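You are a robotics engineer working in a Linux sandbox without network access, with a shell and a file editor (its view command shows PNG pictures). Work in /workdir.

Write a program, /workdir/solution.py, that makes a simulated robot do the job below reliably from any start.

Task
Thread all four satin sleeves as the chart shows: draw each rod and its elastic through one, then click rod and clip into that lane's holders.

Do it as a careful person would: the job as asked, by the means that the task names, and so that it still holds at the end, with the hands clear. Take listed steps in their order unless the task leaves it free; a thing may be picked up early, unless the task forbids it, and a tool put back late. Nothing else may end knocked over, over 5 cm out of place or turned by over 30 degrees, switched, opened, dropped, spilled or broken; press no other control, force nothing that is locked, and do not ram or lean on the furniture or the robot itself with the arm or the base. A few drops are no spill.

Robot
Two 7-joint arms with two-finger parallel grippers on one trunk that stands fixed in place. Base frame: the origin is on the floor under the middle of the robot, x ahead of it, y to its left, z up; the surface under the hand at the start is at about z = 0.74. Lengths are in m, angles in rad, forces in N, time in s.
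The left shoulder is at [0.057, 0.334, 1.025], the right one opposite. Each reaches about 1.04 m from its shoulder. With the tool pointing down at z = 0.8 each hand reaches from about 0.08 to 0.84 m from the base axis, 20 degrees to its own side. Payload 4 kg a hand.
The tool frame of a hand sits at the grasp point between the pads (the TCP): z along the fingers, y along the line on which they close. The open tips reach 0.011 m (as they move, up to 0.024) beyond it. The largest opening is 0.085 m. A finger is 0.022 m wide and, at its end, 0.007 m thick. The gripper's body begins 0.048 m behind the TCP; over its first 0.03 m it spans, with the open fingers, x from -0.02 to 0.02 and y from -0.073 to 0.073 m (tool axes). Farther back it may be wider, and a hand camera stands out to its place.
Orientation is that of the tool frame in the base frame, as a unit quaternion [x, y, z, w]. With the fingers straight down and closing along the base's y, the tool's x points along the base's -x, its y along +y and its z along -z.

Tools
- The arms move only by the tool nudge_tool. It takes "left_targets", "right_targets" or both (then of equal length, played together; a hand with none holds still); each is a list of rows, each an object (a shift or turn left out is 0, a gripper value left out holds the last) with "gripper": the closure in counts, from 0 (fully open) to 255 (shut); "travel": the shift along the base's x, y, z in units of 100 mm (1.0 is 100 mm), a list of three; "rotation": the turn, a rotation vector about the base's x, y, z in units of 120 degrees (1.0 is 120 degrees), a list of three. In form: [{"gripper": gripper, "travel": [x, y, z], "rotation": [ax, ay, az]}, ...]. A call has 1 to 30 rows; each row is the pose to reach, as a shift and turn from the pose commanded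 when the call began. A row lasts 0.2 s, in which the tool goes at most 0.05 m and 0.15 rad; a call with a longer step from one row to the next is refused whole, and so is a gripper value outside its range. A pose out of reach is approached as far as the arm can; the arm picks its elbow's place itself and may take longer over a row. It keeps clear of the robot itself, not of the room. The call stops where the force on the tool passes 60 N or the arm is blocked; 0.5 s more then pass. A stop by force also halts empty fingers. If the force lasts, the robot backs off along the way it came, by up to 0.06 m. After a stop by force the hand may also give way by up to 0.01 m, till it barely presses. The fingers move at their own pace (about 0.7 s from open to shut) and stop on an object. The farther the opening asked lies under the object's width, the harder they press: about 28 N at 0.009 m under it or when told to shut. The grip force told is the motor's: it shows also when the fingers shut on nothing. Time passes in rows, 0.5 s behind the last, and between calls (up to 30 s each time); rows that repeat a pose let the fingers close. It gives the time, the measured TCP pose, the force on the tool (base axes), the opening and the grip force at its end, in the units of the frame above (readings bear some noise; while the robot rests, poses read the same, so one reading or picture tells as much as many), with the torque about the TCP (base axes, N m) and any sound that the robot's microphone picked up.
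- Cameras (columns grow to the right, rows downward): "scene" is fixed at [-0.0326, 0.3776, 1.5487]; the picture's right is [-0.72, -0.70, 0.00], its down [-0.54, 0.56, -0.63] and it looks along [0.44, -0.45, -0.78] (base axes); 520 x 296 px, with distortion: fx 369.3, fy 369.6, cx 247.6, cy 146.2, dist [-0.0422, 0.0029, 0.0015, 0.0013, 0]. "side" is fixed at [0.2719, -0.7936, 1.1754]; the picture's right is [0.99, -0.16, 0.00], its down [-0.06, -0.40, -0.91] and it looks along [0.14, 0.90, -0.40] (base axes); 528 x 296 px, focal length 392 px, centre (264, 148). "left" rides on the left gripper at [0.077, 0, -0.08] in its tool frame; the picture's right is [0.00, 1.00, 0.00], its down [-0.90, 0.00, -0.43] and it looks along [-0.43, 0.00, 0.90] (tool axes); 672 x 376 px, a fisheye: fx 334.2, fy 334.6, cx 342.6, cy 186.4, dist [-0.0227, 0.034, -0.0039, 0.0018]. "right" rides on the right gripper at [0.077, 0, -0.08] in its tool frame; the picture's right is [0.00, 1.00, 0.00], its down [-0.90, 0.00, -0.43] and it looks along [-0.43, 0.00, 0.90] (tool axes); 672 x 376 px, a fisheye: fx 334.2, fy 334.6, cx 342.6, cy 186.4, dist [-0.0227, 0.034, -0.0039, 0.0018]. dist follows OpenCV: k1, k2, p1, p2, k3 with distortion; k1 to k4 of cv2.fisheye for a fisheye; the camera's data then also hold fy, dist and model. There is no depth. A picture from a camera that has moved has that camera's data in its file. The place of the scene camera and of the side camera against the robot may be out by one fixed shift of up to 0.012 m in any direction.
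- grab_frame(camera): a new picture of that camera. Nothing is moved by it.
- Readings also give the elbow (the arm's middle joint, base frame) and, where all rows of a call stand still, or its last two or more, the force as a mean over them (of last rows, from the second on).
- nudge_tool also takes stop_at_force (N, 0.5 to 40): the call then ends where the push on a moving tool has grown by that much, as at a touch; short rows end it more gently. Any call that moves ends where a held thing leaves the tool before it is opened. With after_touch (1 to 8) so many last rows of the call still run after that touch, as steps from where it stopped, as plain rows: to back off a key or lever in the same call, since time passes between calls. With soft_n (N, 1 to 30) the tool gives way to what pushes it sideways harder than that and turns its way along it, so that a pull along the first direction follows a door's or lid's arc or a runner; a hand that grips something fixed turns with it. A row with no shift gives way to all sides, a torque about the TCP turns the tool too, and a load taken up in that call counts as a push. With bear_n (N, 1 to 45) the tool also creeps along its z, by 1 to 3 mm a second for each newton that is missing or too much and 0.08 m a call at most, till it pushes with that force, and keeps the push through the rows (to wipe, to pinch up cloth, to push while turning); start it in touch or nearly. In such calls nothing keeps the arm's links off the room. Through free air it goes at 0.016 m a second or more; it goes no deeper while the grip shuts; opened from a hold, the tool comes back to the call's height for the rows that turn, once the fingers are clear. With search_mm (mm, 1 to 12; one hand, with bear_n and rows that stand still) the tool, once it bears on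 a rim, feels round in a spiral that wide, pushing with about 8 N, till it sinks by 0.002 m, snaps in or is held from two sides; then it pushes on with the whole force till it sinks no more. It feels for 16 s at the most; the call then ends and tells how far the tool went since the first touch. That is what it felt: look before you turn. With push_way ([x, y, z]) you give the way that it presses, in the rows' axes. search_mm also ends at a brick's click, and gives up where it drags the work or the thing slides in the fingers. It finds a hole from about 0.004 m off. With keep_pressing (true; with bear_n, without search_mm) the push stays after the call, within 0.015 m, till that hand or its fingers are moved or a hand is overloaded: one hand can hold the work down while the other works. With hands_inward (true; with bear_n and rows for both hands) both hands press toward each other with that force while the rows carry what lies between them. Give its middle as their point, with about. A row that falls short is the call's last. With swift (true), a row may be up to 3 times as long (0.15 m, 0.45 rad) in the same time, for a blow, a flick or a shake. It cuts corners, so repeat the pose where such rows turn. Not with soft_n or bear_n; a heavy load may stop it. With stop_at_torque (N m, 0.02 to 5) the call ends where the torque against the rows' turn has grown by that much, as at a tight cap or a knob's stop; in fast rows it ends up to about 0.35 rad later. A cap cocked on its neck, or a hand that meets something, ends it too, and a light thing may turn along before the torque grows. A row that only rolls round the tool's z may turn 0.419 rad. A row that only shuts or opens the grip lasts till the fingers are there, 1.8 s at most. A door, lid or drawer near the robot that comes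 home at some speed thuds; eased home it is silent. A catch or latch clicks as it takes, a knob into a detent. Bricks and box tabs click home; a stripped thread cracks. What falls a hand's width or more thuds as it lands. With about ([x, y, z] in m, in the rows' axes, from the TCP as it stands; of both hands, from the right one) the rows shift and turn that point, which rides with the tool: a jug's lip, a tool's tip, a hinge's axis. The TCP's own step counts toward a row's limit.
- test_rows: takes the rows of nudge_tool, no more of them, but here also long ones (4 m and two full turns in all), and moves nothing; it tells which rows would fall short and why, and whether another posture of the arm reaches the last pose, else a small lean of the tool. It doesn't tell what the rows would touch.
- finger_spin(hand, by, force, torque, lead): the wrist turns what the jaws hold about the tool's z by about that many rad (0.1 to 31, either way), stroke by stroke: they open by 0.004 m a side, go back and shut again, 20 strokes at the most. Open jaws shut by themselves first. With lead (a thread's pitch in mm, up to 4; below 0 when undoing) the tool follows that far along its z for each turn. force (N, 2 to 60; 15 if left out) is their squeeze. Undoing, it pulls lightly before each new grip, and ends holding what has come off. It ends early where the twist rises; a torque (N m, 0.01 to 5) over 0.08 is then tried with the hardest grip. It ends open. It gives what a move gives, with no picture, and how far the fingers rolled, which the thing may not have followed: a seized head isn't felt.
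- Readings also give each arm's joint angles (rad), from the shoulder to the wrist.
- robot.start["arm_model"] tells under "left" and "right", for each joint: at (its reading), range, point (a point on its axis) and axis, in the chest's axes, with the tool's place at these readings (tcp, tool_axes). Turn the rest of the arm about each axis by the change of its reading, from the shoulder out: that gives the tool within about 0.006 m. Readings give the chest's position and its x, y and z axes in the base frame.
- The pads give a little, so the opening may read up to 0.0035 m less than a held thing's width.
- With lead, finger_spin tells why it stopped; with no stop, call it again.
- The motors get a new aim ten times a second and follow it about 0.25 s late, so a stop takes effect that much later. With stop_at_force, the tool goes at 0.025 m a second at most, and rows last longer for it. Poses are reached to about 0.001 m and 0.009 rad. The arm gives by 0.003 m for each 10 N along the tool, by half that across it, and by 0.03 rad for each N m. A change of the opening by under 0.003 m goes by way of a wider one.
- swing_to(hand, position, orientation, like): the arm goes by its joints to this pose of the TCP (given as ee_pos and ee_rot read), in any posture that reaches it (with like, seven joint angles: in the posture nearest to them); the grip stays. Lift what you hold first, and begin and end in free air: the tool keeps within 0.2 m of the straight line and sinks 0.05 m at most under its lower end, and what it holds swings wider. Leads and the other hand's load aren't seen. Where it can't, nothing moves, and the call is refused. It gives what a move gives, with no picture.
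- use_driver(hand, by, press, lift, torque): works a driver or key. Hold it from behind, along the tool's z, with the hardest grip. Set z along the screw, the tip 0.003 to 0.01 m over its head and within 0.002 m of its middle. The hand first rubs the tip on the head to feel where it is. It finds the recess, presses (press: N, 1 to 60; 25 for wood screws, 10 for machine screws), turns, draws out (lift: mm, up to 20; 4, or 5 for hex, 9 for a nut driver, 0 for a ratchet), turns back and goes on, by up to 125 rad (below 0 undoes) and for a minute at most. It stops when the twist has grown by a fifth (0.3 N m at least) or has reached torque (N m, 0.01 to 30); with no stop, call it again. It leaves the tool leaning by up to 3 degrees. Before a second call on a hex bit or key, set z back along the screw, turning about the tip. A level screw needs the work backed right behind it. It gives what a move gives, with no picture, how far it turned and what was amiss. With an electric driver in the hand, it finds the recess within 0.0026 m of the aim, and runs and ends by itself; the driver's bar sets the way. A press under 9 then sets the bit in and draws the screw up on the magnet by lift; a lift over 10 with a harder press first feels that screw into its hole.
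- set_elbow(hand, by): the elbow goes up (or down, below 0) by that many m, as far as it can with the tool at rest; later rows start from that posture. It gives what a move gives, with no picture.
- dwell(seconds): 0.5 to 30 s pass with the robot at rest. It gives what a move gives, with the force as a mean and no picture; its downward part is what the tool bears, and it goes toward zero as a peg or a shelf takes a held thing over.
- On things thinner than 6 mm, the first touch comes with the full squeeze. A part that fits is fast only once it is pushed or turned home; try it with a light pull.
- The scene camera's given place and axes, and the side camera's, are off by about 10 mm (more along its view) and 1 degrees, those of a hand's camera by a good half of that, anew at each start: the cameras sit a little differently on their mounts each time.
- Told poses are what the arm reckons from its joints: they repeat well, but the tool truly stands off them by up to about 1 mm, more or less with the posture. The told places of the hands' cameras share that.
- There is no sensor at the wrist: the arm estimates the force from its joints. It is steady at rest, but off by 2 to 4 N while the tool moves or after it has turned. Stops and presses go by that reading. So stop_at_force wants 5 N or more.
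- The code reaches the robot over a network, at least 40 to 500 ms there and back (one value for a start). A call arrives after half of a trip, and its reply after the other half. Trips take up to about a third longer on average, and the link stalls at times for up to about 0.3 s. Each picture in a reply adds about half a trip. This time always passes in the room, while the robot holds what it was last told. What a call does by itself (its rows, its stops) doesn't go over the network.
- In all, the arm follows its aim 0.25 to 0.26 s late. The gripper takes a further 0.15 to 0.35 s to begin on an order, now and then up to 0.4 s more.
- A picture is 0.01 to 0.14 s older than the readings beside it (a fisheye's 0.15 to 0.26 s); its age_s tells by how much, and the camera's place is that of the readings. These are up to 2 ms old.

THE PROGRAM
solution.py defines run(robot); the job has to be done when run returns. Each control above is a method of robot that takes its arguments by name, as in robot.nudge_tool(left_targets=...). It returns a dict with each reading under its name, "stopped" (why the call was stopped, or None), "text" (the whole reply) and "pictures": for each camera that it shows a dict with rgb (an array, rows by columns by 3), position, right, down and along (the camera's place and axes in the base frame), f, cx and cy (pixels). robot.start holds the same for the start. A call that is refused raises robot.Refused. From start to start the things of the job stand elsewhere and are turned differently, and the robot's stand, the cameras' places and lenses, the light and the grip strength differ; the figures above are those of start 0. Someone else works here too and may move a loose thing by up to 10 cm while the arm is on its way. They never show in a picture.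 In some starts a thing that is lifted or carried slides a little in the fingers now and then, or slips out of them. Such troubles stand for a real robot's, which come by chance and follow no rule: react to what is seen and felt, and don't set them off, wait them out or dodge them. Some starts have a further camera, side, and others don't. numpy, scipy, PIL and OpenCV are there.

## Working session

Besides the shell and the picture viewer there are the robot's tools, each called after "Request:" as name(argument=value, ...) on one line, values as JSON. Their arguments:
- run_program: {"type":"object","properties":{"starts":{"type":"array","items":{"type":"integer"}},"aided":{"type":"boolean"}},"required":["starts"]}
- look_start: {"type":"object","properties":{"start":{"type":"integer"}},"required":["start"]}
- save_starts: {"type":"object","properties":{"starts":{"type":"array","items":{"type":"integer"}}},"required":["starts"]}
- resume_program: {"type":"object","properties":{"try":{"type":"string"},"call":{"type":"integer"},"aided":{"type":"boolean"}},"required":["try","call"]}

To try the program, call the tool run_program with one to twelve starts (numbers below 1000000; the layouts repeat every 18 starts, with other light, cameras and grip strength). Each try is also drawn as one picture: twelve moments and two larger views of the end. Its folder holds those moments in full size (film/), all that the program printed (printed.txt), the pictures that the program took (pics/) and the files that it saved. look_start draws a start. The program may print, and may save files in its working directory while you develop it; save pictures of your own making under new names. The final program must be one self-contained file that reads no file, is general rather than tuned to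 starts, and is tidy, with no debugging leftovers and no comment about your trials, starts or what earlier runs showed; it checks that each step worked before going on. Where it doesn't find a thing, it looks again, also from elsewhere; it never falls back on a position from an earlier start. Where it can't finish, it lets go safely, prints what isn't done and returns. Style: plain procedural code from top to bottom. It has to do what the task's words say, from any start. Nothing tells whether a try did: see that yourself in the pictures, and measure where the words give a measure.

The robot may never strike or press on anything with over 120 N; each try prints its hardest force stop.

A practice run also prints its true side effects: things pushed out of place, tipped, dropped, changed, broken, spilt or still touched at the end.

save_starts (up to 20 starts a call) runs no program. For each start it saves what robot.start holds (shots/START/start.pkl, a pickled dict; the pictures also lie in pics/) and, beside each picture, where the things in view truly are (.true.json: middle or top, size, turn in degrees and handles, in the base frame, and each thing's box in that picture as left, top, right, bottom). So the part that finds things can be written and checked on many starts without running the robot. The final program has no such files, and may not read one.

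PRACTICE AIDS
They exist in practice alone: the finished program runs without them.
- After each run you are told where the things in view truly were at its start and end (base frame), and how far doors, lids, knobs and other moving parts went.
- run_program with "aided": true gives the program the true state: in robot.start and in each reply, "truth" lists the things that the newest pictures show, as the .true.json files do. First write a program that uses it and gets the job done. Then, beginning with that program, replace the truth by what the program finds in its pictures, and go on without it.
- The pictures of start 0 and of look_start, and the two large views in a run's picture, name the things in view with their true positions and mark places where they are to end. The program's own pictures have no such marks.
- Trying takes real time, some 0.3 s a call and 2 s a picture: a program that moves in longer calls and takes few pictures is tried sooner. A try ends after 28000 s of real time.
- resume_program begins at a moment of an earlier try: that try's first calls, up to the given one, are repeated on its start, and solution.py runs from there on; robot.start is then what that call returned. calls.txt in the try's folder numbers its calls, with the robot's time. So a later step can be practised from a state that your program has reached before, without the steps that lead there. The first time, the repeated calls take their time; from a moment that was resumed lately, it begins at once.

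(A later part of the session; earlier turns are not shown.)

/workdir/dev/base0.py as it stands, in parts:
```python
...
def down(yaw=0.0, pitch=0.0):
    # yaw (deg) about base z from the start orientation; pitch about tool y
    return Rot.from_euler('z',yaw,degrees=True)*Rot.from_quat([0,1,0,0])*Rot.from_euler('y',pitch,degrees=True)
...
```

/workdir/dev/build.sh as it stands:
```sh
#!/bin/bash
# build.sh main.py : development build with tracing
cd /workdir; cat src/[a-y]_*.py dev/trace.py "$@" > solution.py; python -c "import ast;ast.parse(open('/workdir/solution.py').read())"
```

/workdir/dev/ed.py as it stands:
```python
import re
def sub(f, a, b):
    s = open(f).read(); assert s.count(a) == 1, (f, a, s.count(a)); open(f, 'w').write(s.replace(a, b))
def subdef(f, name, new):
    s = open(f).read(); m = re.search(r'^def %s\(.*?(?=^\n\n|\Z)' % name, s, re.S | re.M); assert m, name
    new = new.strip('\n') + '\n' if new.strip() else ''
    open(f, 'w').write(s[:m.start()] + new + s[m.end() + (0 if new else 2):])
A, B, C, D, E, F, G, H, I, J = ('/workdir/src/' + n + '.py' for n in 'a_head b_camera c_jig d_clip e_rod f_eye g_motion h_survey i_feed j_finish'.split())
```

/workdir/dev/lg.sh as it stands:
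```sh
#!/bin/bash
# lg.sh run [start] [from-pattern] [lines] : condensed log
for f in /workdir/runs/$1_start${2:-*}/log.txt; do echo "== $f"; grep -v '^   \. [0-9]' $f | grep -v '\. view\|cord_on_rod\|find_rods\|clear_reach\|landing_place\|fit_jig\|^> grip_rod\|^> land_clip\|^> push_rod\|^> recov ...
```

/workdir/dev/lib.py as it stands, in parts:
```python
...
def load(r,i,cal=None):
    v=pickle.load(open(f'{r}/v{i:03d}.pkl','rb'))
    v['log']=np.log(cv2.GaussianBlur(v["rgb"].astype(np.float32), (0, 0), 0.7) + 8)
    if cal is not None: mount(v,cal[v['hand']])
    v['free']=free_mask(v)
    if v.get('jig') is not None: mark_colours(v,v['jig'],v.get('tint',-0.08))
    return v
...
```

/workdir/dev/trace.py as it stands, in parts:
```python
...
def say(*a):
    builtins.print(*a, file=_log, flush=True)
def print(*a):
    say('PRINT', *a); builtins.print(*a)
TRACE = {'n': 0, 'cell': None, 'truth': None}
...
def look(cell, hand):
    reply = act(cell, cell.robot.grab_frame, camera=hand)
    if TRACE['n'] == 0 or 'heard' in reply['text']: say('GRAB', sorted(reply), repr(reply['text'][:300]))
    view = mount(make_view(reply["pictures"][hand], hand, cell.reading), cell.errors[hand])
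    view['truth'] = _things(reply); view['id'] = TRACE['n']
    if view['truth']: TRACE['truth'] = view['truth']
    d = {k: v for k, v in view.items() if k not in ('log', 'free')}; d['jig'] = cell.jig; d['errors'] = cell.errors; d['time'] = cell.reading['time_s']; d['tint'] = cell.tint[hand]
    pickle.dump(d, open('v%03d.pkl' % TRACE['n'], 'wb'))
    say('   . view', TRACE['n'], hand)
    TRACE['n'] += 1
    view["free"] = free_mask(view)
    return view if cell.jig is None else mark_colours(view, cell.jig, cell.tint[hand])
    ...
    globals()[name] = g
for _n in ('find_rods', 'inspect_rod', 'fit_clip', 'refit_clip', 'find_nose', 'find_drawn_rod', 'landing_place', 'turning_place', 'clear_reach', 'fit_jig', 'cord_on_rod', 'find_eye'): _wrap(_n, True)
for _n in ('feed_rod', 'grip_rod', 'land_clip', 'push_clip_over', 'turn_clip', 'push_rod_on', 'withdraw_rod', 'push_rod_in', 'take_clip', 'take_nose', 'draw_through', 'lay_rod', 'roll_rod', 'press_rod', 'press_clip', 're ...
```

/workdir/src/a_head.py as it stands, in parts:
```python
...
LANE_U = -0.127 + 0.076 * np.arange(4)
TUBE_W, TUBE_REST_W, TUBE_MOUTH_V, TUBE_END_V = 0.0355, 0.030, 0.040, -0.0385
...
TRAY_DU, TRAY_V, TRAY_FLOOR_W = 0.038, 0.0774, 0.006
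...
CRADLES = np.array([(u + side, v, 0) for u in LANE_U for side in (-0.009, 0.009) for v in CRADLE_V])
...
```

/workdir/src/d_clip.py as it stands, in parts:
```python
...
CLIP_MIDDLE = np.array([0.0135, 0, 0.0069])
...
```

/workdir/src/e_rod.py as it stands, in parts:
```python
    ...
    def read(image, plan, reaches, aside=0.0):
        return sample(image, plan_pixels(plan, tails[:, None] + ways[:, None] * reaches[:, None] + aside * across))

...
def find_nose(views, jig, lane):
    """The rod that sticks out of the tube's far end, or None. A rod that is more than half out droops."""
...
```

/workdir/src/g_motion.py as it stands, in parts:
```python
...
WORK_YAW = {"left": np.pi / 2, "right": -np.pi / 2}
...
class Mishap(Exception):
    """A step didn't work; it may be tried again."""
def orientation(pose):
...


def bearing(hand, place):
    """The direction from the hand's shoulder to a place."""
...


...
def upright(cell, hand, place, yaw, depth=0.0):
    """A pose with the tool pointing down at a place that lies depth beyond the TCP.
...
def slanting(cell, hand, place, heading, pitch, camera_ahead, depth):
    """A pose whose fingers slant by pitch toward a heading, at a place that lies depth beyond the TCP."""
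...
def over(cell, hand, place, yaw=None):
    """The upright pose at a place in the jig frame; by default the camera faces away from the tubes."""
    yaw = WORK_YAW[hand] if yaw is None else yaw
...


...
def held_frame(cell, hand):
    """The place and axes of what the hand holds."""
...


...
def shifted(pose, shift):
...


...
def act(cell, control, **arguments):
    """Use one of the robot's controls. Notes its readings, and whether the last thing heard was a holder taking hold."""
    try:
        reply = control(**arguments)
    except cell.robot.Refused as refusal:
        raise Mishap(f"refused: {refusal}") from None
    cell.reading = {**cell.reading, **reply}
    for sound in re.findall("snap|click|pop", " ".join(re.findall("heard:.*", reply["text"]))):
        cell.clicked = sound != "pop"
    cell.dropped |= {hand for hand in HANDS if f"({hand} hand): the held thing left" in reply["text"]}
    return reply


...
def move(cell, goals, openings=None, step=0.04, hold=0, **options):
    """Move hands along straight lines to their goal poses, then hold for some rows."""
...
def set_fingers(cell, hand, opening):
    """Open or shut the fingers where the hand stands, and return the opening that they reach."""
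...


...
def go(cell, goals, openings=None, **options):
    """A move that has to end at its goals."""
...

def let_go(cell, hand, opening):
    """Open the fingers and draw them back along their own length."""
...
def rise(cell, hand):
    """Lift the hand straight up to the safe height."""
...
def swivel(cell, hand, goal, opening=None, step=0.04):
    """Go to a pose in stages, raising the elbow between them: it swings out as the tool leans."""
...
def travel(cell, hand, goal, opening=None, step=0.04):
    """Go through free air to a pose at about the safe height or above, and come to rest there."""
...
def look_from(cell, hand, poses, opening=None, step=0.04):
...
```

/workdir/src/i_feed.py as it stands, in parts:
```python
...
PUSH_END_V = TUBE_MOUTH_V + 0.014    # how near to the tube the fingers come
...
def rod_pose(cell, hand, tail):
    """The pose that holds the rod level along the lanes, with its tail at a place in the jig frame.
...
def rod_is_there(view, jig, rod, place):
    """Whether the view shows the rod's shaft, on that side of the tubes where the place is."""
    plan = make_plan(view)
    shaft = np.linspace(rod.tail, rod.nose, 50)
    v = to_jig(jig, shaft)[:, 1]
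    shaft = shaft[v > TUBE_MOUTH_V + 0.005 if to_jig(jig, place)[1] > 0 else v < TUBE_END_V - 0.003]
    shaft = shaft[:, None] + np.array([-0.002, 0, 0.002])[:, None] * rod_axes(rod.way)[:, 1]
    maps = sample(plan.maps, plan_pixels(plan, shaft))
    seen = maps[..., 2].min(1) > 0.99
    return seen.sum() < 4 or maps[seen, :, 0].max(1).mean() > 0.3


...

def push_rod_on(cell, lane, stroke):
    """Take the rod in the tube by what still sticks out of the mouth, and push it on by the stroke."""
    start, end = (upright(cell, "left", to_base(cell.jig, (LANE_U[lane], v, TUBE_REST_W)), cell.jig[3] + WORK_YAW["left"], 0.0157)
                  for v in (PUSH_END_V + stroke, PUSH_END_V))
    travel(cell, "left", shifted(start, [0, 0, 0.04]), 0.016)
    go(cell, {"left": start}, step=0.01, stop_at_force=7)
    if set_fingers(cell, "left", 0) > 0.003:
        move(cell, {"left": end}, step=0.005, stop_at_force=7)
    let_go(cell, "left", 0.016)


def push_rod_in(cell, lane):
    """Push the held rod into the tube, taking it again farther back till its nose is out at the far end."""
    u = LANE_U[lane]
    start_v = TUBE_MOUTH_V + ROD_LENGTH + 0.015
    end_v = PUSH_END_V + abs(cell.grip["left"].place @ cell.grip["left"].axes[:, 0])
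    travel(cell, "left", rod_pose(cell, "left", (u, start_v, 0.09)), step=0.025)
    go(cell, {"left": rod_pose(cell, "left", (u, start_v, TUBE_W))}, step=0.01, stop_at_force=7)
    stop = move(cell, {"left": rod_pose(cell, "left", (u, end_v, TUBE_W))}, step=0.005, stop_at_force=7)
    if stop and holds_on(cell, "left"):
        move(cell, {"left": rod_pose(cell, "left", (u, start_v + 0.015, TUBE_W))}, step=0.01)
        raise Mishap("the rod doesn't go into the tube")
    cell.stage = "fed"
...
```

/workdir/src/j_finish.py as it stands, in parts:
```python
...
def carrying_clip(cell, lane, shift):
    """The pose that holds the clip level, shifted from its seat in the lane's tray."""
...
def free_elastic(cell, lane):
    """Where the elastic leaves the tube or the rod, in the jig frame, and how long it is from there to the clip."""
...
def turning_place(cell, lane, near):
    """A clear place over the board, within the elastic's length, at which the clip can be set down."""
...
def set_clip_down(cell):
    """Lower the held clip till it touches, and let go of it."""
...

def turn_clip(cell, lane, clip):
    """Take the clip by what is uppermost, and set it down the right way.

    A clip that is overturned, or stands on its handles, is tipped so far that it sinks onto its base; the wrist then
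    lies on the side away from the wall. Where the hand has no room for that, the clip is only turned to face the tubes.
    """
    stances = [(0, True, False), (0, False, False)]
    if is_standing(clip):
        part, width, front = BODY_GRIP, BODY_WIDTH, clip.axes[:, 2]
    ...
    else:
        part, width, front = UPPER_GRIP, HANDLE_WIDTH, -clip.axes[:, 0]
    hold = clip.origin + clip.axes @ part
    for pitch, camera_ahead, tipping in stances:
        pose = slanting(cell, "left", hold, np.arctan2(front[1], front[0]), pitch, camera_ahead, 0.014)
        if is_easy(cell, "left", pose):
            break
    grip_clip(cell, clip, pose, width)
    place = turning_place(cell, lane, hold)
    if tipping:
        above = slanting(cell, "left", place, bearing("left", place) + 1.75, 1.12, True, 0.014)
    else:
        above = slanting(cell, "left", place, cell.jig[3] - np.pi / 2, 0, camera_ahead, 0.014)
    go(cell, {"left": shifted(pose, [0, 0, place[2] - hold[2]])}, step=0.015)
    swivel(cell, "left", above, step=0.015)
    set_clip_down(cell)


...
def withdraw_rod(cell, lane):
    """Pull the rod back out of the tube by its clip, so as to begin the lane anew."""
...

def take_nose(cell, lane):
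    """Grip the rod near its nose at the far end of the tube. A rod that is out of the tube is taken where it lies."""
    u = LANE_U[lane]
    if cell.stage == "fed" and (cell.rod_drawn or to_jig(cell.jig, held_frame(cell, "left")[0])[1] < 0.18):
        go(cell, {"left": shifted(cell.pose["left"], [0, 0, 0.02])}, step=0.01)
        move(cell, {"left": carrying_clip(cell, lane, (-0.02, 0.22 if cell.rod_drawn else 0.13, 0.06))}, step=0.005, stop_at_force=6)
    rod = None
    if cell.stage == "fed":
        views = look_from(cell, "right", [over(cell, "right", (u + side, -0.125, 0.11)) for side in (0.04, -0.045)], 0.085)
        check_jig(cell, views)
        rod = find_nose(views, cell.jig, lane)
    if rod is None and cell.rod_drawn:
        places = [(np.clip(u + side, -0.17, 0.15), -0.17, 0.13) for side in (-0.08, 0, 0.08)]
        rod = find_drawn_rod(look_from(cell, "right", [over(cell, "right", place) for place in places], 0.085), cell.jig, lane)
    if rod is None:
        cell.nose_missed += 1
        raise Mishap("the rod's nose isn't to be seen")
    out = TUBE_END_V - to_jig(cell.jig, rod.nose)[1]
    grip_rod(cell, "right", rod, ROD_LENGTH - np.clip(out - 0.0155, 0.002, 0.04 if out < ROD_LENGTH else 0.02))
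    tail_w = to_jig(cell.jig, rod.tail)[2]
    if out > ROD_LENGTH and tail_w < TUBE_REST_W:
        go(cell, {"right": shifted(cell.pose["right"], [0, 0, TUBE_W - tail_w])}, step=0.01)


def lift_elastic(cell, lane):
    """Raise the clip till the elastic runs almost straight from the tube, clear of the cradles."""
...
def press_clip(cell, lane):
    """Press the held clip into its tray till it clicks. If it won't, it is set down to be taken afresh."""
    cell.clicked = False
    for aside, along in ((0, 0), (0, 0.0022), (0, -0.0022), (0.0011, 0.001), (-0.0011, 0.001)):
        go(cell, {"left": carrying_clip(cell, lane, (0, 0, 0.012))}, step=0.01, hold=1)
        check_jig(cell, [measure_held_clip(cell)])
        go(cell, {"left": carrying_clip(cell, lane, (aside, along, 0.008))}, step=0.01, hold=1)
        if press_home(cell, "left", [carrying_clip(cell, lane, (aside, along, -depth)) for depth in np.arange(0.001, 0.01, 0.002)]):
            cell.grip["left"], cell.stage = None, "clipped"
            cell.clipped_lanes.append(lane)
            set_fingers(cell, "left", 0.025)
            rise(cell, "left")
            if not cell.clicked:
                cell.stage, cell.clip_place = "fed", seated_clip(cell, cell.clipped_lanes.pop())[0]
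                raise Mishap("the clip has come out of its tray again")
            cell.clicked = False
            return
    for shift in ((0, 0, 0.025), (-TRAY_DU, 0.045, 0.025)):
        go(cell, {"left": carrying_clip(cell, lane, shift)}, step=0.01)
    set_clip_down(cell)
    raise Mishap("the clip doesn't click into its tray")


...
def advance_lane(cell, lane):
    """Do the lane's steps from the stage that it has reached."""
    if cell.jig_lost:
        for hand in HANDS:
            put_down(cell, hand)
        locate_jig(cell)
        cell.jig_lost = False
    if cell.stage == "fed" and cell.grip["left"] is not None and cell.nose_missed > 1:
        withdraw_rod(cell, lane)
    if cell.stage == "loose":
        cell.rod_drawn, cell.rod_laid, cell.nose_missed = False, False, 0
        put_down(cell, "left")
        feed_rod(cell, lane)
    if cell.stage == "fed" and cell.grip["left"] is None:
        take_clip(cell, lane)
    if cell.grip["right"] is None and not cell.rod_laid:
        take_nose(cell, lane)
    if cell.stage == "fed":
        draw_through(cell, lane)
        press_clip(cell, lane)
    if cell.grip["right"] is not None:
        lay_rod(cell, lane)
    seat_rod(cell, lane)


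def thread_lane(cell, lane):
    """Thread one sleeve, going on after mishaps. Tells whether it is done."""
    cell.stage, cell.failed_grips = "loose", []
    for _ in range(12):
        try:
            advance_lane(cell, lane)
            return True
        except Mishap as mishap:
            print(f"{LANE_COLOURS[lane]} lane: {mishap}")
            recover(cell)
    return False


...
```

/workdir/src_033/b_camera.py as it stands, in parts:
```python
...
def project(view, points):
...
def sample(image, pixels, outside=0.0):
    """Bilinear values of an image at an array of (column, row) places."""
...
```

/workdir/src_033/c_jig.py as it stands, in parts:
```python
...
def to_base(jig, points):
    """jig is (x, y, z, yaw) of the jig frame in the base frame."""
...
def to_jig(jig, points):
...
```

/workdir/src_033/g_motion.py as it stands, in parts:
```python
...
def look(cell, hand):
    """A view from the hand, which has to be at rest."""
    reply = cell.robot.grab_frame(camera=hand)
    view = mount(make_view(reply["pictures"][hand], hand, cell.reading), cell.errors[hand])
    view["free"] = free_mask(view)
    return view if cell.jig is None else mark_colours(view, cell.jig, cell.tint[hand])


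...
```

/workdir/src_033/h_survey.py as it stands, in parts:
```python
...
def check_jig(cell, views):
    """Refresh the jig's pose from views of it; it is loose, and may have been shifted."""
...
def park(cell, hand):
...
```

```bash
cd /workdir; cat > dev/x_fault.py <<'E'


# ---- development: injected faults, to exercise the recovery
DONE = set()
def once(key):
    if key in DONE: return False
    DONE.add(key); say('> FAULT', key); return True
def fumble(cell, hand):
    set_fingers(cell, hand, 0.04); cell.dropped.add(hand)
    move(cell, {hand: shifted(cell.pose[hand], [0, 0, 0.004])}, hold=5)
    raise Mishap('injected')
def variant(cell): return int(round(cell.robot.start['left_ee_pos'][0] * 10000)) % 2
_draw, _lay, _nose, _in = draw_through, lay_rod, take_nose, push_rod_in
def draw_through(cell, lane):
    u = LANE_U[lane]
    if MODE(cell) == 'a' and lane == 3 and once('rod in tube'):
        lift_elastic(cell, lane); cell.rod_drawn = True
        go(cell, {"left": carrying_clip(cell, lane, (0, 0.05, 0.06)), "right": rod_pose(cell, "right", (u, -0.015, TUBE_W))}, step=0.005)
        fumble(cell, 'right')
    _draw(cell, lane)
    if MODE(cell) == 'a' and lane == 2 and once('rod beside'):
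        go(cell, {'right': shifted(cell.pose['right'], [-0.018, 0.005, 0])}); fumble(cell, 'right')
    if lane == 0 and once('clip'):
        go(cell, {'left': shifted(cell.pose['left'], [0, 0.005, 0.01])}); fumble(cell, 'left')
    if MODE(cell) == 'b' and lane == 1 and once('clip1'):
        go(cell, {'left': shifted(cell.pose['left'], [-0.02, 0.0, 0.03])}); fumble(cell, 'left')
def lay_rod(cell, lane):
    if MODE(cell) == 'a' and lane == 1 and once('rod late'):
        go(cell, {'right': shifted(cell.pose['right'], [0.016, 0.005, 0])}); fumble(cell, 'right')
    _lay(cell, lane)
def push_rod_in(cell, lane):
    if MODE(cell) == 'b' and lane == 3 and once('insertion'):
        u = LANE_U[lane]
        travel(cell, "left", rod_pose(cell, "left", (u, 0.205, 0.09)), step=0.025)
        go(cell, {"left": rod_pose(cell, "left", (u, 0.205, TUBE_W))}, step=0.01)
        go(cell, {"left": rod_pose(cell, "left", (u, 0.145, TUBE_W))}, step=0.005)
        cell.stage = 'fed'; fumble(cell, 'left')
    if MODE(cell) == 'b' and lane == 2 and once('carry'):
        travel(cell, "left", rod_pose(cell, "left", (LANE_U[lane], 0.205, 0.12)), step=0.025); fumble(cell, 'left')
    _in(cell, lane)
def MODE(cell): return 'a' if int(round(cell.robot.start['left_ee_pos'][0] * 10000)) in A_STARTS else 'b'
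E
python - <<'E'
import pickle
L=[int(round(pickle.load(open(f'/workdir/shots/{s}/start.pkl','rb'))['left_ee_pos'][0]*10000)) for s in (0,7,14,13)]
print(L); open('/workdir/dev/x_fault.py','a').write('A_STARTS = %r\n'%L[:2])
E
dev/build.sh dev/x_fault.py
```

```text
[4407, 5005, 5064, 4623]
```

Request:
run_program(starts=[0,7,14,13], aided=true)

```text
start 0: the program ran to its end; ended at 431 s after 271 calls; force stops 0; side effects: none; picture: runs/034_start0/film.png
truly, at the start (base frame, m): elastic cord middle [0.305, 0.106, 0.755]; stop clip middle [0.298, 0.175, 0.771], turned -90.0 degrees; jig rod middle [0.292, -0.011, 0.766], turned -90.0 degrees; elastic cord middle [0.361, 0.16, 0.753]; stop clip middle [0.412, 0.257, 0.759], turned -169.0 degrees; jig rod middle [0.368, -0.011, 0.766], turned -90.0 degrees; elastic cord middle [0.361, 0.141, 0.757]; stop clip middle [0.295, 0.238, 0.765], turned -129.0 degrees; jig rod middle [0.444, -0.009, 0.767], turned -90.0 degrees; elastic cord middle [0.581, 0.102, 0.754]; stop clip middle [0.605, 0.121, 0.766], turned -1.0 degrees; jig rod middle [0.52, -0.011, 0.766], turned -90.0 degrees; threading jig middle [0.419, -0.146, 0.773], turned -90.0 degrees; threading chart middle [0.647, -0.13, 0.886], turned -90.0 degrees
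truly, at the end (base frame, m): elastic cord middle [0.305, 0.106, 0.755]; stop clip middle [0.298, 0.175, 0.771], turned -90.0 degrees; jig rod middle [0.292, -0.011, 0.766], turned -90.0 degrees; elastic cord middle [0.381, 0.165, 0.753]; stop clip middle [0.412, 0.257, 0.759], turned -169.0 degrees; jig rod middle [0.368, -0.011, 0.766], turned -90.0 degrees; elastic cord middle [0.501, 0.014, 0.759]; stop clip middle [0.433, 0.075, 0.771], turned -95.0 degrees; jig rod middle [0.52, -0.139, 0.782], turned -90.0 degrees; elastic cord middle [0.517, 0.163, 0.756]; stop clip middle [0.517, 0.193, 0.775], turned -87.0 degrees; jig rod middle [0.531, 0.021, 0.754], turned -90.0 degrees; threading jig middle [0.419, -0.146, 0.773], turned -90.0 degrees; threading chart middle [0.647, -0.13, 0.886], turned -90.0 degrees
white lane: the rod's nose isn't to be seen
white lane: the rod's nose isn't to be seen
white lane: the fingers met something beside the rod
white lane: the rod has been moved
white lane: the rod has been moved
white lane: the rod has been moved
white lane: the rod has been moved
white lane: the rod has been moved
white lane: the rod has been moved
white lane: the rod has been moved
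white lane: the rod has been moved
white lane: the rod has been moved
not done: the white lane
not done: the blue lane
not done: the yellow lane
not done: the red lane

start 7: the program ran to its end; ended at 393 s after 229 calls; force stops 0; side effects: none; picture: runs/034_start7/film.png
truly, at the start (base frame, m): elastic cord middle [0.252, 0.124, 0.754]; stop clip middle [0.241, 0.245, 0.759], turned -101.0 degrees; jig rod middle [0.247, -0.024, 0.766], turned -91.0 degrees; elastic cord middle [0.359, 0.132, 0.753]; stop clip middle [0.404, 0.207, 0.77], turned 101.0 degrees; jig rod middle [0.323, -0.025, 0.766], turned -91.0 degrees; elastic cord middle [0.458, 0.076, 0.755]; stop clip middle [0.572, 0.099, 0.764], turned -150.0 degrees; jig rod middle [0.399, -0.026, 0.766], turned -91.0 degrees; elastic cord middle [0.521, 0.144, 0.752]; stop clip middle [0.51, 0.205, 0.77], turned 38.0 degrees; jig rod middle [0.475, -0.027, 0.766], turned -91.0 degrees; threading chart middle [0.597, -0.18, 0.886], turned -90.0 degrees; threading jig middle [0.373, -0.161, 0.773], turned -91.0 degrees
truly, at the end (base frame, m): elastic cord middle [0.252, 0.124, 0.754]; stop clip middle [0.241, 0.245, 0.759], turned -101.0 degrees; jig rod middle [0.247, -0.024, 0.766], turned -91.0 degrees; elastic cord middle [0.358, 0.133, 0.753]; stop clip middle [0.397, 0.207, 0.77], turned 89.0 degrees; jig rod middle [0.323, -0.025, 0.766], turned -91.0 degrees; elastic cord middle [0.459, 0.075, 0.755]; stop clip middle [0.572, 0.099, 0.764], turned -150.0 degrees; jig rod middle [0.399, -0.026, 0.766], turned -91.0 degrees; elastic cord middle [0.459, 0.03, 0.758]; stop clip middle [0.427, 0.109, 0.775], turned 71.0 degrees; jig rod middle [0.474, -0.155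, 0.782], turned -90.0 degrees; threading jig middle [0.373, -0.161, 0.773], turned -91.0 degrees; threading chart middle [0.597, -0.18, 0.886], turned -90.0 degrees
white lane: the rod has been moved
white lane: the rod has been moved
white lane: the rod has been moved
white lane: the rod has been moved
white lane: the rod has been moved
white lane: the rod has been moved
white lane: the rod has been moved
white lane: the rod has been moved
white lane: the rod has been moved
white lane: the rod has been moved
white lane: the rod has been moved
white lane: the rod has been moved
not done: the white lane
not done: the blue lane
not done: the yellow lane
not done: the red lane

start 14: the program ran to its end; ended at 409 s after 247 calls; force stops 0; side effects: none; picture: runs/034_start14/film.png
truly, at the start (base frame, m): elastic cord middle [0.449, 0.319, 0.742]; stop clip middle [0.499, 0.269, 0.759], turned 162.0 degrees; jig rod middle [0.435, 0.471, 0.742], turned 101.0 degrees; elastic cord middle [0.586, 0.257, 0.754]; stop clip middle [0.594, 0.252, 0.765], turned -92.0 degrees; jig rod middle [0.554, 0.413, 0.742], turned 101.0 degrees; elastic cord middle [0.43, 0.135, 0.755]; stop clip middle [0.368, 0.215, 0.771], turned -102.0 degrees; jig rod middle [0.454, 0.005, 0.766], turned -90.0 degrees; elastic cord middle [0.543, 0.122, 0.755]; stop clip middle [0.536, 0.191, 0.771], turned -90.0 degrees; jig rod middle [0.53, 0.005, 0.766], turned -90.0 degrees; threading chart middle [0.652, -0.181, 0.886], turned -90.0 degrees; threading jig middle [0.43, -0.13, 0.773], turned -90.0 degrees
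truly, at the end (base frame, m): elastic cord middle [0.507, 0.022, 0.762]; stop clip middle [0.441, 0.109, 0.778], turned -85.0 degrees; jig rod middle [0.53, -0.121, 0.782], turned -90.0 degrees; elastic cord middle [0.586, 0.257, 0.754]; stop clip middle [0.594, 0.252, 0.765], turned -92.0 degrees; jig rod middle [0.554, 0.413, 0.742], turned 101.0 degrees; elastic cord middle [0.428, 0.13, 0.755]; stop clip middle [0.367, 0.215, 0.771], turned -102.0 degrees; jig rod middle [0.454, 0.005, 0.766], turned -90.0 degrees; elastic cord middle [0.535, 0.164, 0.755]; stop clip middle [0.528, 0.212, 0.771], turned -90.0 degrees; jig rod middle [0.539, 0.036, 0.754], turned -96.0 degrees; threading jig middle [0.43, -0.13, 0.773], turned -90.0 degrees; threading chart middle [0.652, -0.181, 0.886], turned -90.0 degrees
white lane: injected
white lane: the rod's nose isn't to be seen
white lane: the rod's nose isn't to be seen
white lane: the rod has been moved
white lane: the rod has been moved
white lane: the rod has been moved
white lane: the rod has been moved
white lane: the rod has been moved
white lane: the rod has been moved
white lane: the rod has been moved
white lane: the rod has been moved
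white lane: the rod has been moved
not done: the white lane
not done: the blue lane
not done: the yellow lane
not done: the red lane

start 13: the program ran to its end; ended at 410 s after 253 calls; force stops 0; side effects: none; picture: runs/034_start13/film.png
truly, at the start (base frame, m): elastic cord middle [0.274, 0.224, 0.752]; stop clip middle [0.267, 0.304, 0.761], turned 25.0 degrees; jig rod middle [0.25, 0.046, 0.766], turned -90.0 degrees; elastic cord middle [0.339, 0.163, 0.755]; stop clip middle [0.332, 0.232, 0.771], turned -90.0 degrees; jig rod middle [0.326, 0.046, 0.766], turned -90.0 degrees; elastic cord middle [0.493, 0.179, 0.753]; stop clip middle [0.561, 0.21, 0.768], turned -5.0 degrees; jig rod middle [0.402, 0.047, 0.766], turned -90.0 degrees; elastic cord middle [0.461, 0.228, 0.753]; stop clip middle [0.394, 0.322, 0.759], turned -10.0 degrees; jig rod middle [0.478, 0.047, 0.766], turned -90.0 degrees; threading chart middle [0.597, -0.08, 0.886], turned -90.0 degrees; threading jig middle [0.378, -0.089, 0.773], turned -90.0 degrees
truly, at the end (base frame, m): elastic cord middle [0.375, 0.235, 0.754]; stop clip middle [0.452, 0.244, 0.771], turned -133.0 degrees; jig rod middle [0.322, 0.117, 0.755], turned -122.0 degrees; elastic cord middle [0.444, 0.077, 0.764]; stop clip middle [0.436, 0.193, 0.773], turned -78.0 degrees; jig rod middle [0.482, -0.069, 0.784], turned -91.0 degrees; elastic cord middle [0.495, 0.169, 0.752]; stop clip middle [0.562, 0.208, 0.767], turned 2.0 degrees; jig rod middle [0.402, 0.046, 0.766], turned -90.0 degrees; elastic cord middle [0.466, 0.142, 0.755]; stop clip middle [0.44, 0.107, 0.773], turned 164.0 degrees; jig rod middle [0.478, 0.01, 0.769], turned -91.0 degrees; threading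 jig middle [0.378, -0.089, 0.773], turned -90.0 degrees; threading chart middle [0.597, -0.08, 0.886], turned -90.0 degrees
white lane: injected
white lane: the rod's nose isn't to be seen
white lane: the rod's nose isn't to be seen
white lane: stopped in row 20 (left hand): the held thing left the tool; the commanded pose is now the measured one
white lane: the rod's nose isn't to be seen
white lane: the rod has been moved
white lane: the rod has been moved
white lane: the rod has been moved
white lane: the rod has been moved
white lane: the rod has been moved
white lane: the rod has been moved
white lane: the rod has been moved
not done: the white lane
not done: the blue lane
not done: the yellow lane
not done: the red lane
```

```bash
cd /workdir; grep -h GRAB runs/034_start0/log.txt | cut -c1-400; W=170 dev/lg.sh 034 0 . 32; W=170 dev/lg.sh 034 13 . 40
```

```text
GRAB ['pictures', 'stopped', 'taken', 'text', 'truth'] 'taken'
== /workdir/runs/034_start0/log.txt
GRAB ['pictures', 'stopped', 'taken', 'text', 'truth'] 'taken'
> feed_rod 3
  = inspect_rod [rod [101.0, 211.9, 12.5]>[101.0, 61.9, 12.4] 0.70 0.87 err [-0.7, 3.1, -1.5] yaw -0.0, []]
> take_clip 3
  = fit_clip clip [43.8, 229.9, 4.6] yaw -76 tilt 135 sc 0.67 0.52 err [-0.3, 1.0, 2.8] true -77.0 135
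> turn_clip 3
  = refit_clip clip [43.0, 231.1, 1.5] yaw -76 tilt 133 sc 0.73 0.16 err [-0.8, 2.2, 0.7] true -77.0 135
  = turning_place [0.4684, 0.1202, 0.842]
  = fit_clip clip [58.3, 297.4, 3.5] yaw 74 tilt 7 sc 0.74 0.86 err [-1.4, 0.2, 1.5] true 74.0 7
  = refit_clip clip [58.8, 298.4, 4.0] yaw 74 tilt 7 sc 0.62 0.82 err [-0.8, 1.6, 2.6] true 74.0 7
  = refit_clip clip [57.5, 296.7, 42.1] yaw 73 tilt 7 sc 0.84 0.60 err [-0.3, 0.3, -1.1] true 73.0 7
> take_nose 3
  = find_nose None
PRINT white lane: the rod's nose isn't to be seen
> take_nose 3
  = find_nose None
PRINT white lane: the rod's nose isn't to be seen
> withdraw_rod 3
> feed_rod 3
  = inspect_rod [rod [112.0, 243.1, 1.0]>[111.2, 93.1, 2.0] 0.73 0.82 err [-1.1, 2.4, -0.4] yaw -0.3, []]
PRINT white lane: the fingers met something beside the rod
> feed_rod 3
  = inspect_rod [rod [24.7, 212.7, 13.3]>[24.7, 62.7, 13.8] 0.68 0.92 err [-0.6, 1.9, -0.4] yaw 0.0, []]
> take_clip 3
  = fit_clip clip [12.7, 190.5, 10.5] yaw -102 tilt 20 sc 0.47 0.95 err [-1.1, 1.7, 0.4] true -102.0 20
  = refit_clip clip [12.8, 190.0, 11.0] yaw -102 tilt 19 sc 0.64 0.89 err [-1.2, 1.1, 1.4] true -102.0 20
  = refit_clip clip [12.9, 190.0, 44.9] yaw -101 tilt 20 sc 0.78 0.68 err [-0.9, 0.9, 1.3] true -100.0 20
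> take_nose 3
  = find_nose rod [103.4, 82.5, 30.0]>[100.4, -67.5, 30.0] 1.37 0.00 err [1.0, 1.1, 0.1] yaw -1.2
PRINT white lane: the rod has been moved
> take_nose 3
  = find_nose rod [103.4, 82.5, 30.0]>[100.4, -67.5, 30.0] 1.38 0.00 err [1.1, 1.1, 0.1] yaw -1.2
== /workdir/runs/034_start13/log.txt
GRAB ['pictures', 'stopped', 'taken', 'text', 'truth'] 'taken'
> feed_rod 3
  = inspect_rod [rod [100.6, 213.2, 12.0]>[100.2, 63.2, 13.5] 0.67 0.77 err [0.2, 3.6, -1.1] yaw -0.1, []]
> FAULT insertion
PRINT white lane: injected
> take_clip 3
  = fit_clip clip [95.1, 208.9, 1.9] yaw -97 tilt 5 sc 0.52 0.93 err [0.3, 1.4, 0.7] true -97.0 5
  = refit_clip clip [95.1, 208.9, 1.6] yaw -97 tilt 4 sc 0.70 0.87 err [-0.0, 1.5, 0.4] true -97.0 5
  = refit_clip clip [95.4, 209.0, 43.5] yaw -97 tilt 4 sc 0.80 0.61 err [-0.1, 1.6, -0.7] true -96.0 5
> take_nose 3
  = find_nose None
PRINT white lane: the rod's nose isn't to be seen
> take_nose 3
  = find_nose None
PRINT white lane: the rod's nose isn't to be seen
> withdraw_rod 3
PRINT white lane: stopped in row 20 (left hand): the held thing left the tool; the commanded pose is now the measured one
> take_clip 3
  = fit_clip clip [-89.7, 402.5, -12.7] yaw 25 tilt 4 sc 0.64 0.14 err [-3.1, 0.3, -3.5] true 25.0 6
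  = fit_clip clip [-86.8, 401.9, -8.1] yaw 24 tilt 6 sc 0.64 0.71 err [-0.9, -0.1, 0.4] true 25.0 6
> turn_clip 3
  = refit_clip clip [-85.3, 403.6, -8.5] yaw 24 tilt 5 sc 0.62 0.37 err [1.2, 1.8, 0.9] true 25.0 6
  = turning_place [0.4281, 0.1768, 0.8421]
  = fit_clip clip [40.3, 225.3, 8.8] yaw -96 tilt 9 sc 0.45 0.92 err [0.5, 0.3, 1.0] true -96.0 10
  = refit_clip clip [40.2, 225.4, 8.9] yaw -97 tilt 9 sc 0.57 0.90 err [0.4, 0.4, 1.2] true -96.0 10
  = refit_clip clip [40.0, 226.4, 44.2] yaw -96 tilt 9 sc 0.78 0.61 err [-0.1, 1.3, -0.3] true -96.0 10
> take_nose 3
  = find_nose None
PRINT white lane: the rod's nose isn't to be seen
> withdraw_rod 3
> feed_rod 3
  = inspect_rod [rod [-51.5, 212.1, 14.3]>[-51.8, 62.1, 13.5] 0.72 0.74 err [-0.1, 3.3, 0.0] yaw -0.1, []]
> take_clip 3
  = fit_clip clip [34.4, 264.6, 28.5] yaw -98 tilt 97 sc 0.55 0.47 err [-0.4, 1.1, -0.2] true -98.0 98
> push_clip_over
  = fit_clip clip [63.7, 257.2, 0.8] yaw -78 tilt 3 sc 0.67 0.94 err [0.4, 0.6, 0.7] true -78.0 2
  = refit_clip clip [64.0, 258.0, -0.3] yaw -78 tilt 3 sc 0.67 0.93 err [0.6, 1.3, -0.4] true -78.0 2
  = refit_clip clip [63.7, 258.3, 43.4] yaw -78 tilt 4 sc 0.68 0.74 err [-0.2, 1.3, -0.5] true -78.0 2
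> take_nose 3
  = find_nose rod [93.0, 94.3, 30.0]>[102.0, -55.5, 30.0] 1.40 0.00 err [-6.9, 0.2, -2.0] yaw 4.5
```

```bash
cd /workdir; cat > /tmp/e4.py <<'E'
import sys; sys.path.insert(0,'/workdir/dev')
from ed import *
T='/workdir/dev/trace.py'
sub(G,"reply = act(cell, cell.robot.grab_frame, camera=hand)","reply = cell.robot.grab_frame(camera=hand)")
sub(T,"reply = act(cell, cell.robot.grab_frame, camera=hand)\n    if TRACE['n'] == 0 or 'heard' in reply['text']: say('GRAB', sorted(reply), repr(reply['text'][:300]))","reply = cell.robot.grab_frame(camera=hand)")
sub(G,"        reply = control(**arguments)","        cell.reading = reply = control(**arguments)")
sub(G,"    cell.reading = {**cell.reading, **reply}\n","")
sub(I,'''    seen = maps[..., 2].min(1) > 0.99
''','''    seen = (maps[..., 2].min(1) > 0.99) & (sample(view["painted"], project(view, shaft)).max(1) < 0.01)
''')
subdef(I,'push_rod_on','''
def push_rod_on(cell, lane, stroke):
    """Take the rod by what sticks out of the tube's mouth, and push it on by the stroke. Tells whether it was there."""
    start, end = (upright(cell, "left", to_base(cell.jig, (LANE_U[lane], v, TUBE_REST_W)), cell.jig[3] + WORK_YAW["left"], 0.0145)
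                  for v in (PUSH_END_V + stroke, PUSH_END_V))
    travel(cell, "left", shifted(start, [0, 0, 0.04]), 0.018)
    go(cell, {"left": start}, step=0.01, stop_at_force=7)
    there = 0.004 < set_fingers(cell, "left", 0) < 0.0065
    if there:
        move(cell, {"left": end}, step=0.005, stop_at_force=7)
    let_go(cell, "left", 0.016)
    return there


def feed_again(cell, lane):
    """Push a rod that is not far enough in the tube on, stroke by stroke. Tells whether there was one."""
    strokes = 0
    while strokes < 4 and push_rod_on(cell, lane, 0.022):
        strokes += 1
    rise(cell, "left")
    return strokes > 0
''')
subdef(J,'withdraw_rod','')
sub(J,'''    if cell.stage == "fed" and cell.grip["left"] is not None and cell.nose_missed > 1:
        withdraw_rod(cell, lane)
''','''    if cell.nose_missed and not cell.rod_drawn:
        cell.nose_missed = False
        park(cell, "right")
        if cell.grip["left"] is not None:
            lay_clip_aside(cell, lane, cell.pose["left"])
        if not feed_again(cell, lane) and find_nose(look_at_nose(cell, lane), cell.jig, lane) is None:
            cell.stage = "loose"
''')
sub(J,"        cell.rod_drawn, cell.rod_laid, cell.nose_missed = False, False, 0\n","")
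sub(J,'''    cell.stage, cell.failed_grips = "loose", []
''','''    cell.stage, cell.failed_grips = "loose", []
    cell.nose_missed = cell.rod_drawn = cell.rod_laid = False
''')
sub(J,"cell.nose_missed += 1","cell.nose_missed = True")
sub(J,'''def take_nose(cell, lane):''','''def look_at_nose(cell, lane):
    views = look_from(cell, "right", [over(cell, "right", (LANE_U[lane] + side, -0.125, 0.11)) for side in (0.04, -0.045)], 0.085)
    check_jig(cell, views)
    return views


def take_nose(cell, lane):''')
sub(J,'''    rod = None
    if cell.stage == "fed":
        views = look_from(cell, "right", [over(cell, "right", (u + side, -0.125, 0.11)) for side in (0.04, -0.045)], 0.085)
        check_jig(cell, views)
        rod = find_nose(views, cell.jig, lane)
''','''    rod = find_nose(look_at_nose(cell, lane), cell.jig, lane) if cell.stage == "fed" else None
''')
subdef(J,'turning_place','''
def clear_place(cell, lane):
    """A clear place over the board, within the elastic's length, at which the clip can be set down."""
    anchor, length = free_elastic(cell, lane)
    places = np.stack(np.meshgrid(np.arange(-0.1, 0.1, 0.005), np.arange(0.13, 0.29, 0.005), [0.07]), -1).reshape(-1, 3)
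    clutter = cKDTree(np.vstack([cell.other_clips, cell.other_rods, to_base(cell.jig, CRADLES)])[:, :2])
    room = clutter.query(to_base(cell.jig, places)[:, :2])[0]
    distance = np.linalg.norm((places - anchor)[:, :2], axis=1)
    too_far, too_near = distance + 0.05 - length, 0.34 - cell.jig[0] - places[:, 0]
    costs = 3 * np.maximum(too_far, 0) + np.maximum(too_near, 0) - np.minimum(room, 0.05) + 0.1 * distance
    return to_base(cell.jig, places[costs.argmin()])
''')
sub(J,'''def turn_clip(cell, lane, clip):''','''def lay_clip_aside(cell, lane, stance):
    """Carry the held clip to a clear place, turn the tool like this pose, and set the clip down."""
    place, grip = clear_place(cell, lane), cell.grip["left"]
    goal = np.concatenate([place - orientation(stance).apply(grip.place + grip.axes @ CLIP_MIDDLE), stance[3:]])
    go(cell, {"left": shifted(cell.pose["left"], [0, 0, max(0, place[2] - 0.01 - held_frame(cell, "left")[0][2])])}, step=0.015)
    swivel(cell, "left", goal, step=0.015)
    set_clip_down(cell)


def turn_clip(cell, lane, clip):''')
sub(J,'''    place = turning_place(cell, lane, hold)
    if tipping:
        above = slanting(cell, "left", place, bearing("left", place) + 1.75, 1.12, True, 0.014)
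    else:
        above = slanting(cell, "left", place, cell.jig[3] - np.pi / 2, 0, camera_ahead, 0.014)
    go(cell, {"left": shifted(pose, [0, 0, place[2] - hold[2]])}, step=0.015)
    swivel(cell, "left", above, step=0.015)
    set_clip_down(cell)
''','''    place = clear_place(cell, lane)
    if tipping:
        lay_clip_aside(cell, lane, slanting(cell, "left", place, bearing("left", place) + 1.75, 1.12, True, 0.014))
    else:
        lay_clip_aside(cell, lane, slanting(cell, "left", place, cell.jig[3] - np.pi / 2, 0, camera_ahead, 0.014))
''')
sub(J,'''    for shift in ((0, 0, 0.025), (-TRAY_DU, 0.045, 0.025)):
        go(cell, {"left": carrying_clip(cell, lane, shift)}, step=0.01)
    set_clip_down(cell)
''','''    lay_clip_aside(cell, lane, cell.pose["left"])
''')
sub(T,"'turning_place'","'clear_place'")
sub(T,"'withdraw_rod', ","'feed_again', ")
E
python /tmp/e4.py; dev/build.sh dev/x_fault.py; sed -n '/^> turn_clip/,/^PRINT/p' runs/034_start0/log.txt | grep -v view | sed -n '8,20p' | cut -c1-110; python - <<'E'
exec(open('/workdir/dev/lib.py').read())
for i in range(12,24):
    v=load('/workdir/runs/034_start0',i); j=v['jig']
    print(i,v['time'],[(to_jig(j,t['centre'])*1000).round().tolist() for t in v['truth'] if t['name']=='jig rod' and to_jig(j,t['centre'])[0]>0.08],end='; ')
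E
```

```text
   . 116.7 l [34.9, 267.8, 47.3] [284.0, -28.0, -7.0] F [0.9, 1.7, -0.3] w 0.0124 e 0.41  
  = turning_place [0.4684, 0.1202, 0.842]
   . 118.2 l [34.5, 268.0, 102.3] [284.0, -28.0, -7.0] F [0.0, 0.6, -2.4] w 0.0124 e 0.41  
   . 119.6 l [36.7, 265.6, 101.1] [280.0, -15.0, -9.0] F [2.1, -1.6, -0.6] w 0.0124 e 0.37  
   . 121.0 l [38.1, 263.1, 100.0] [275.0, -3.0, -10.0] F [-0.5, 0.1, -2.1] w 0.0124 e 0.3  
   . 122.3 l [39.8, 261.9, 99.2] [271.0, 9.0, -12.0] F [-0.2, 1.9, 0.9] w 0.0124 e 0.24  
   . 123.7 l [41.7, 259.8, 98.8] [266.0, 22.0, -14.0] F [-1.9, 0.2, 2.1] w 0.0124 e 0.18  
   . 127.0 l [42.8, 257.0, 98.2] [262.0, 34.0, -15.0] F [-1.7, 3.7, 1.9] w 0.0124 e 0.2  
   . 128.3 l [43.9, 255.9, 96.9] [258.0, 47.0, -17.0] F [-1.1, 2.3, 2.9] w 0.0124 e 0.15  
   . 129.7 l [45.7, 253.9, 95.4] [253.0, 59.0, -19.0] F [-0.2, 1.4, 3.5] w 0.0124 e 0.12  
   . 130.9 l [46.0, 253.4, 96.1] [253.0, 61.0, -19.0] F [-3.8, 2.5, 2.8] w 0.0124 e 0.11  
   . 133.9 l [46.6, 253.4, 38.2] [253.0, 61.0, -19.0] F [2.9, -0.2, -0.2] w 0.0124 e 0.1  
   . 135.7 l [46.5, 253.5, 38.1] [253.0, 61.0, -19.0] F [2.3, -0.2, -0.1] w 0.034 e 0.1  
12 41.1 [[102.0, 134.0, 14.0]]; 13 42.8 [[102.0, 134.0, 14.0]]; 14 46.2 [[102.0, 134.0, 14.0]]; 15 99.1 [[101.0, 5.0, 31.0]]; 16 101.1 [[101.0, 5.0, 31.0]]; 17 111.8 [[101.0, 5.0, 31.0]]; 18 149.5 [[102.0, 30.0, 30.0]]; 19 151.5 [[102.0, 30.0, 30.0]]; 20 160.0 [[102.0, 30.0, 30.0]]; 21 166.8 [[102.0, 30.0, 30.0]]; 22 169.6 [[102.0, 30.0, 30.0]]; 23 171.5 [[102.0, 30.0, 30.0]]; 
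```

```bash
cd /workdir; cat > /tmp/e5.py <<'E'
import sys; sys.path.insert(0,'/workdir/dev')
from ed import *
sub(J,'''    distance = np.linalg.norm((places - anchor)[:, :2], axis=1)
    too_far, too_near = distance + 0.05 - length, 0.34 - cell.jig[0] - places[:, 0]
    costs = 3 * np.maximum(too_far, 0) + np.maximum(too_near, 0) - np.minimum(room, 0.05) + 0.1 * distance
    return to_base(cell.jig, places[costs.argmin()])
''','''    too_far = np.maximum(np.linalg.norm((places - anchor)[:, :2], axis=1) + 0.045 - length, 0)
    too_near = np.maximum(0.34 - cell.jig[0] - places[:, 0], 0)
    astray = np.abs(places[:, :2] - [LANE_U[lane], 0.255]) @ [0.1, 0.4]
    return to_base(cell.jig, places[np.argmin(3 * too_far + too_near + astray - np.minimum(room, 0.05))])
''')
E
python /tmp/e5.py; dev/build.sh dev/x_fault.py
```

```text
(no output)
```

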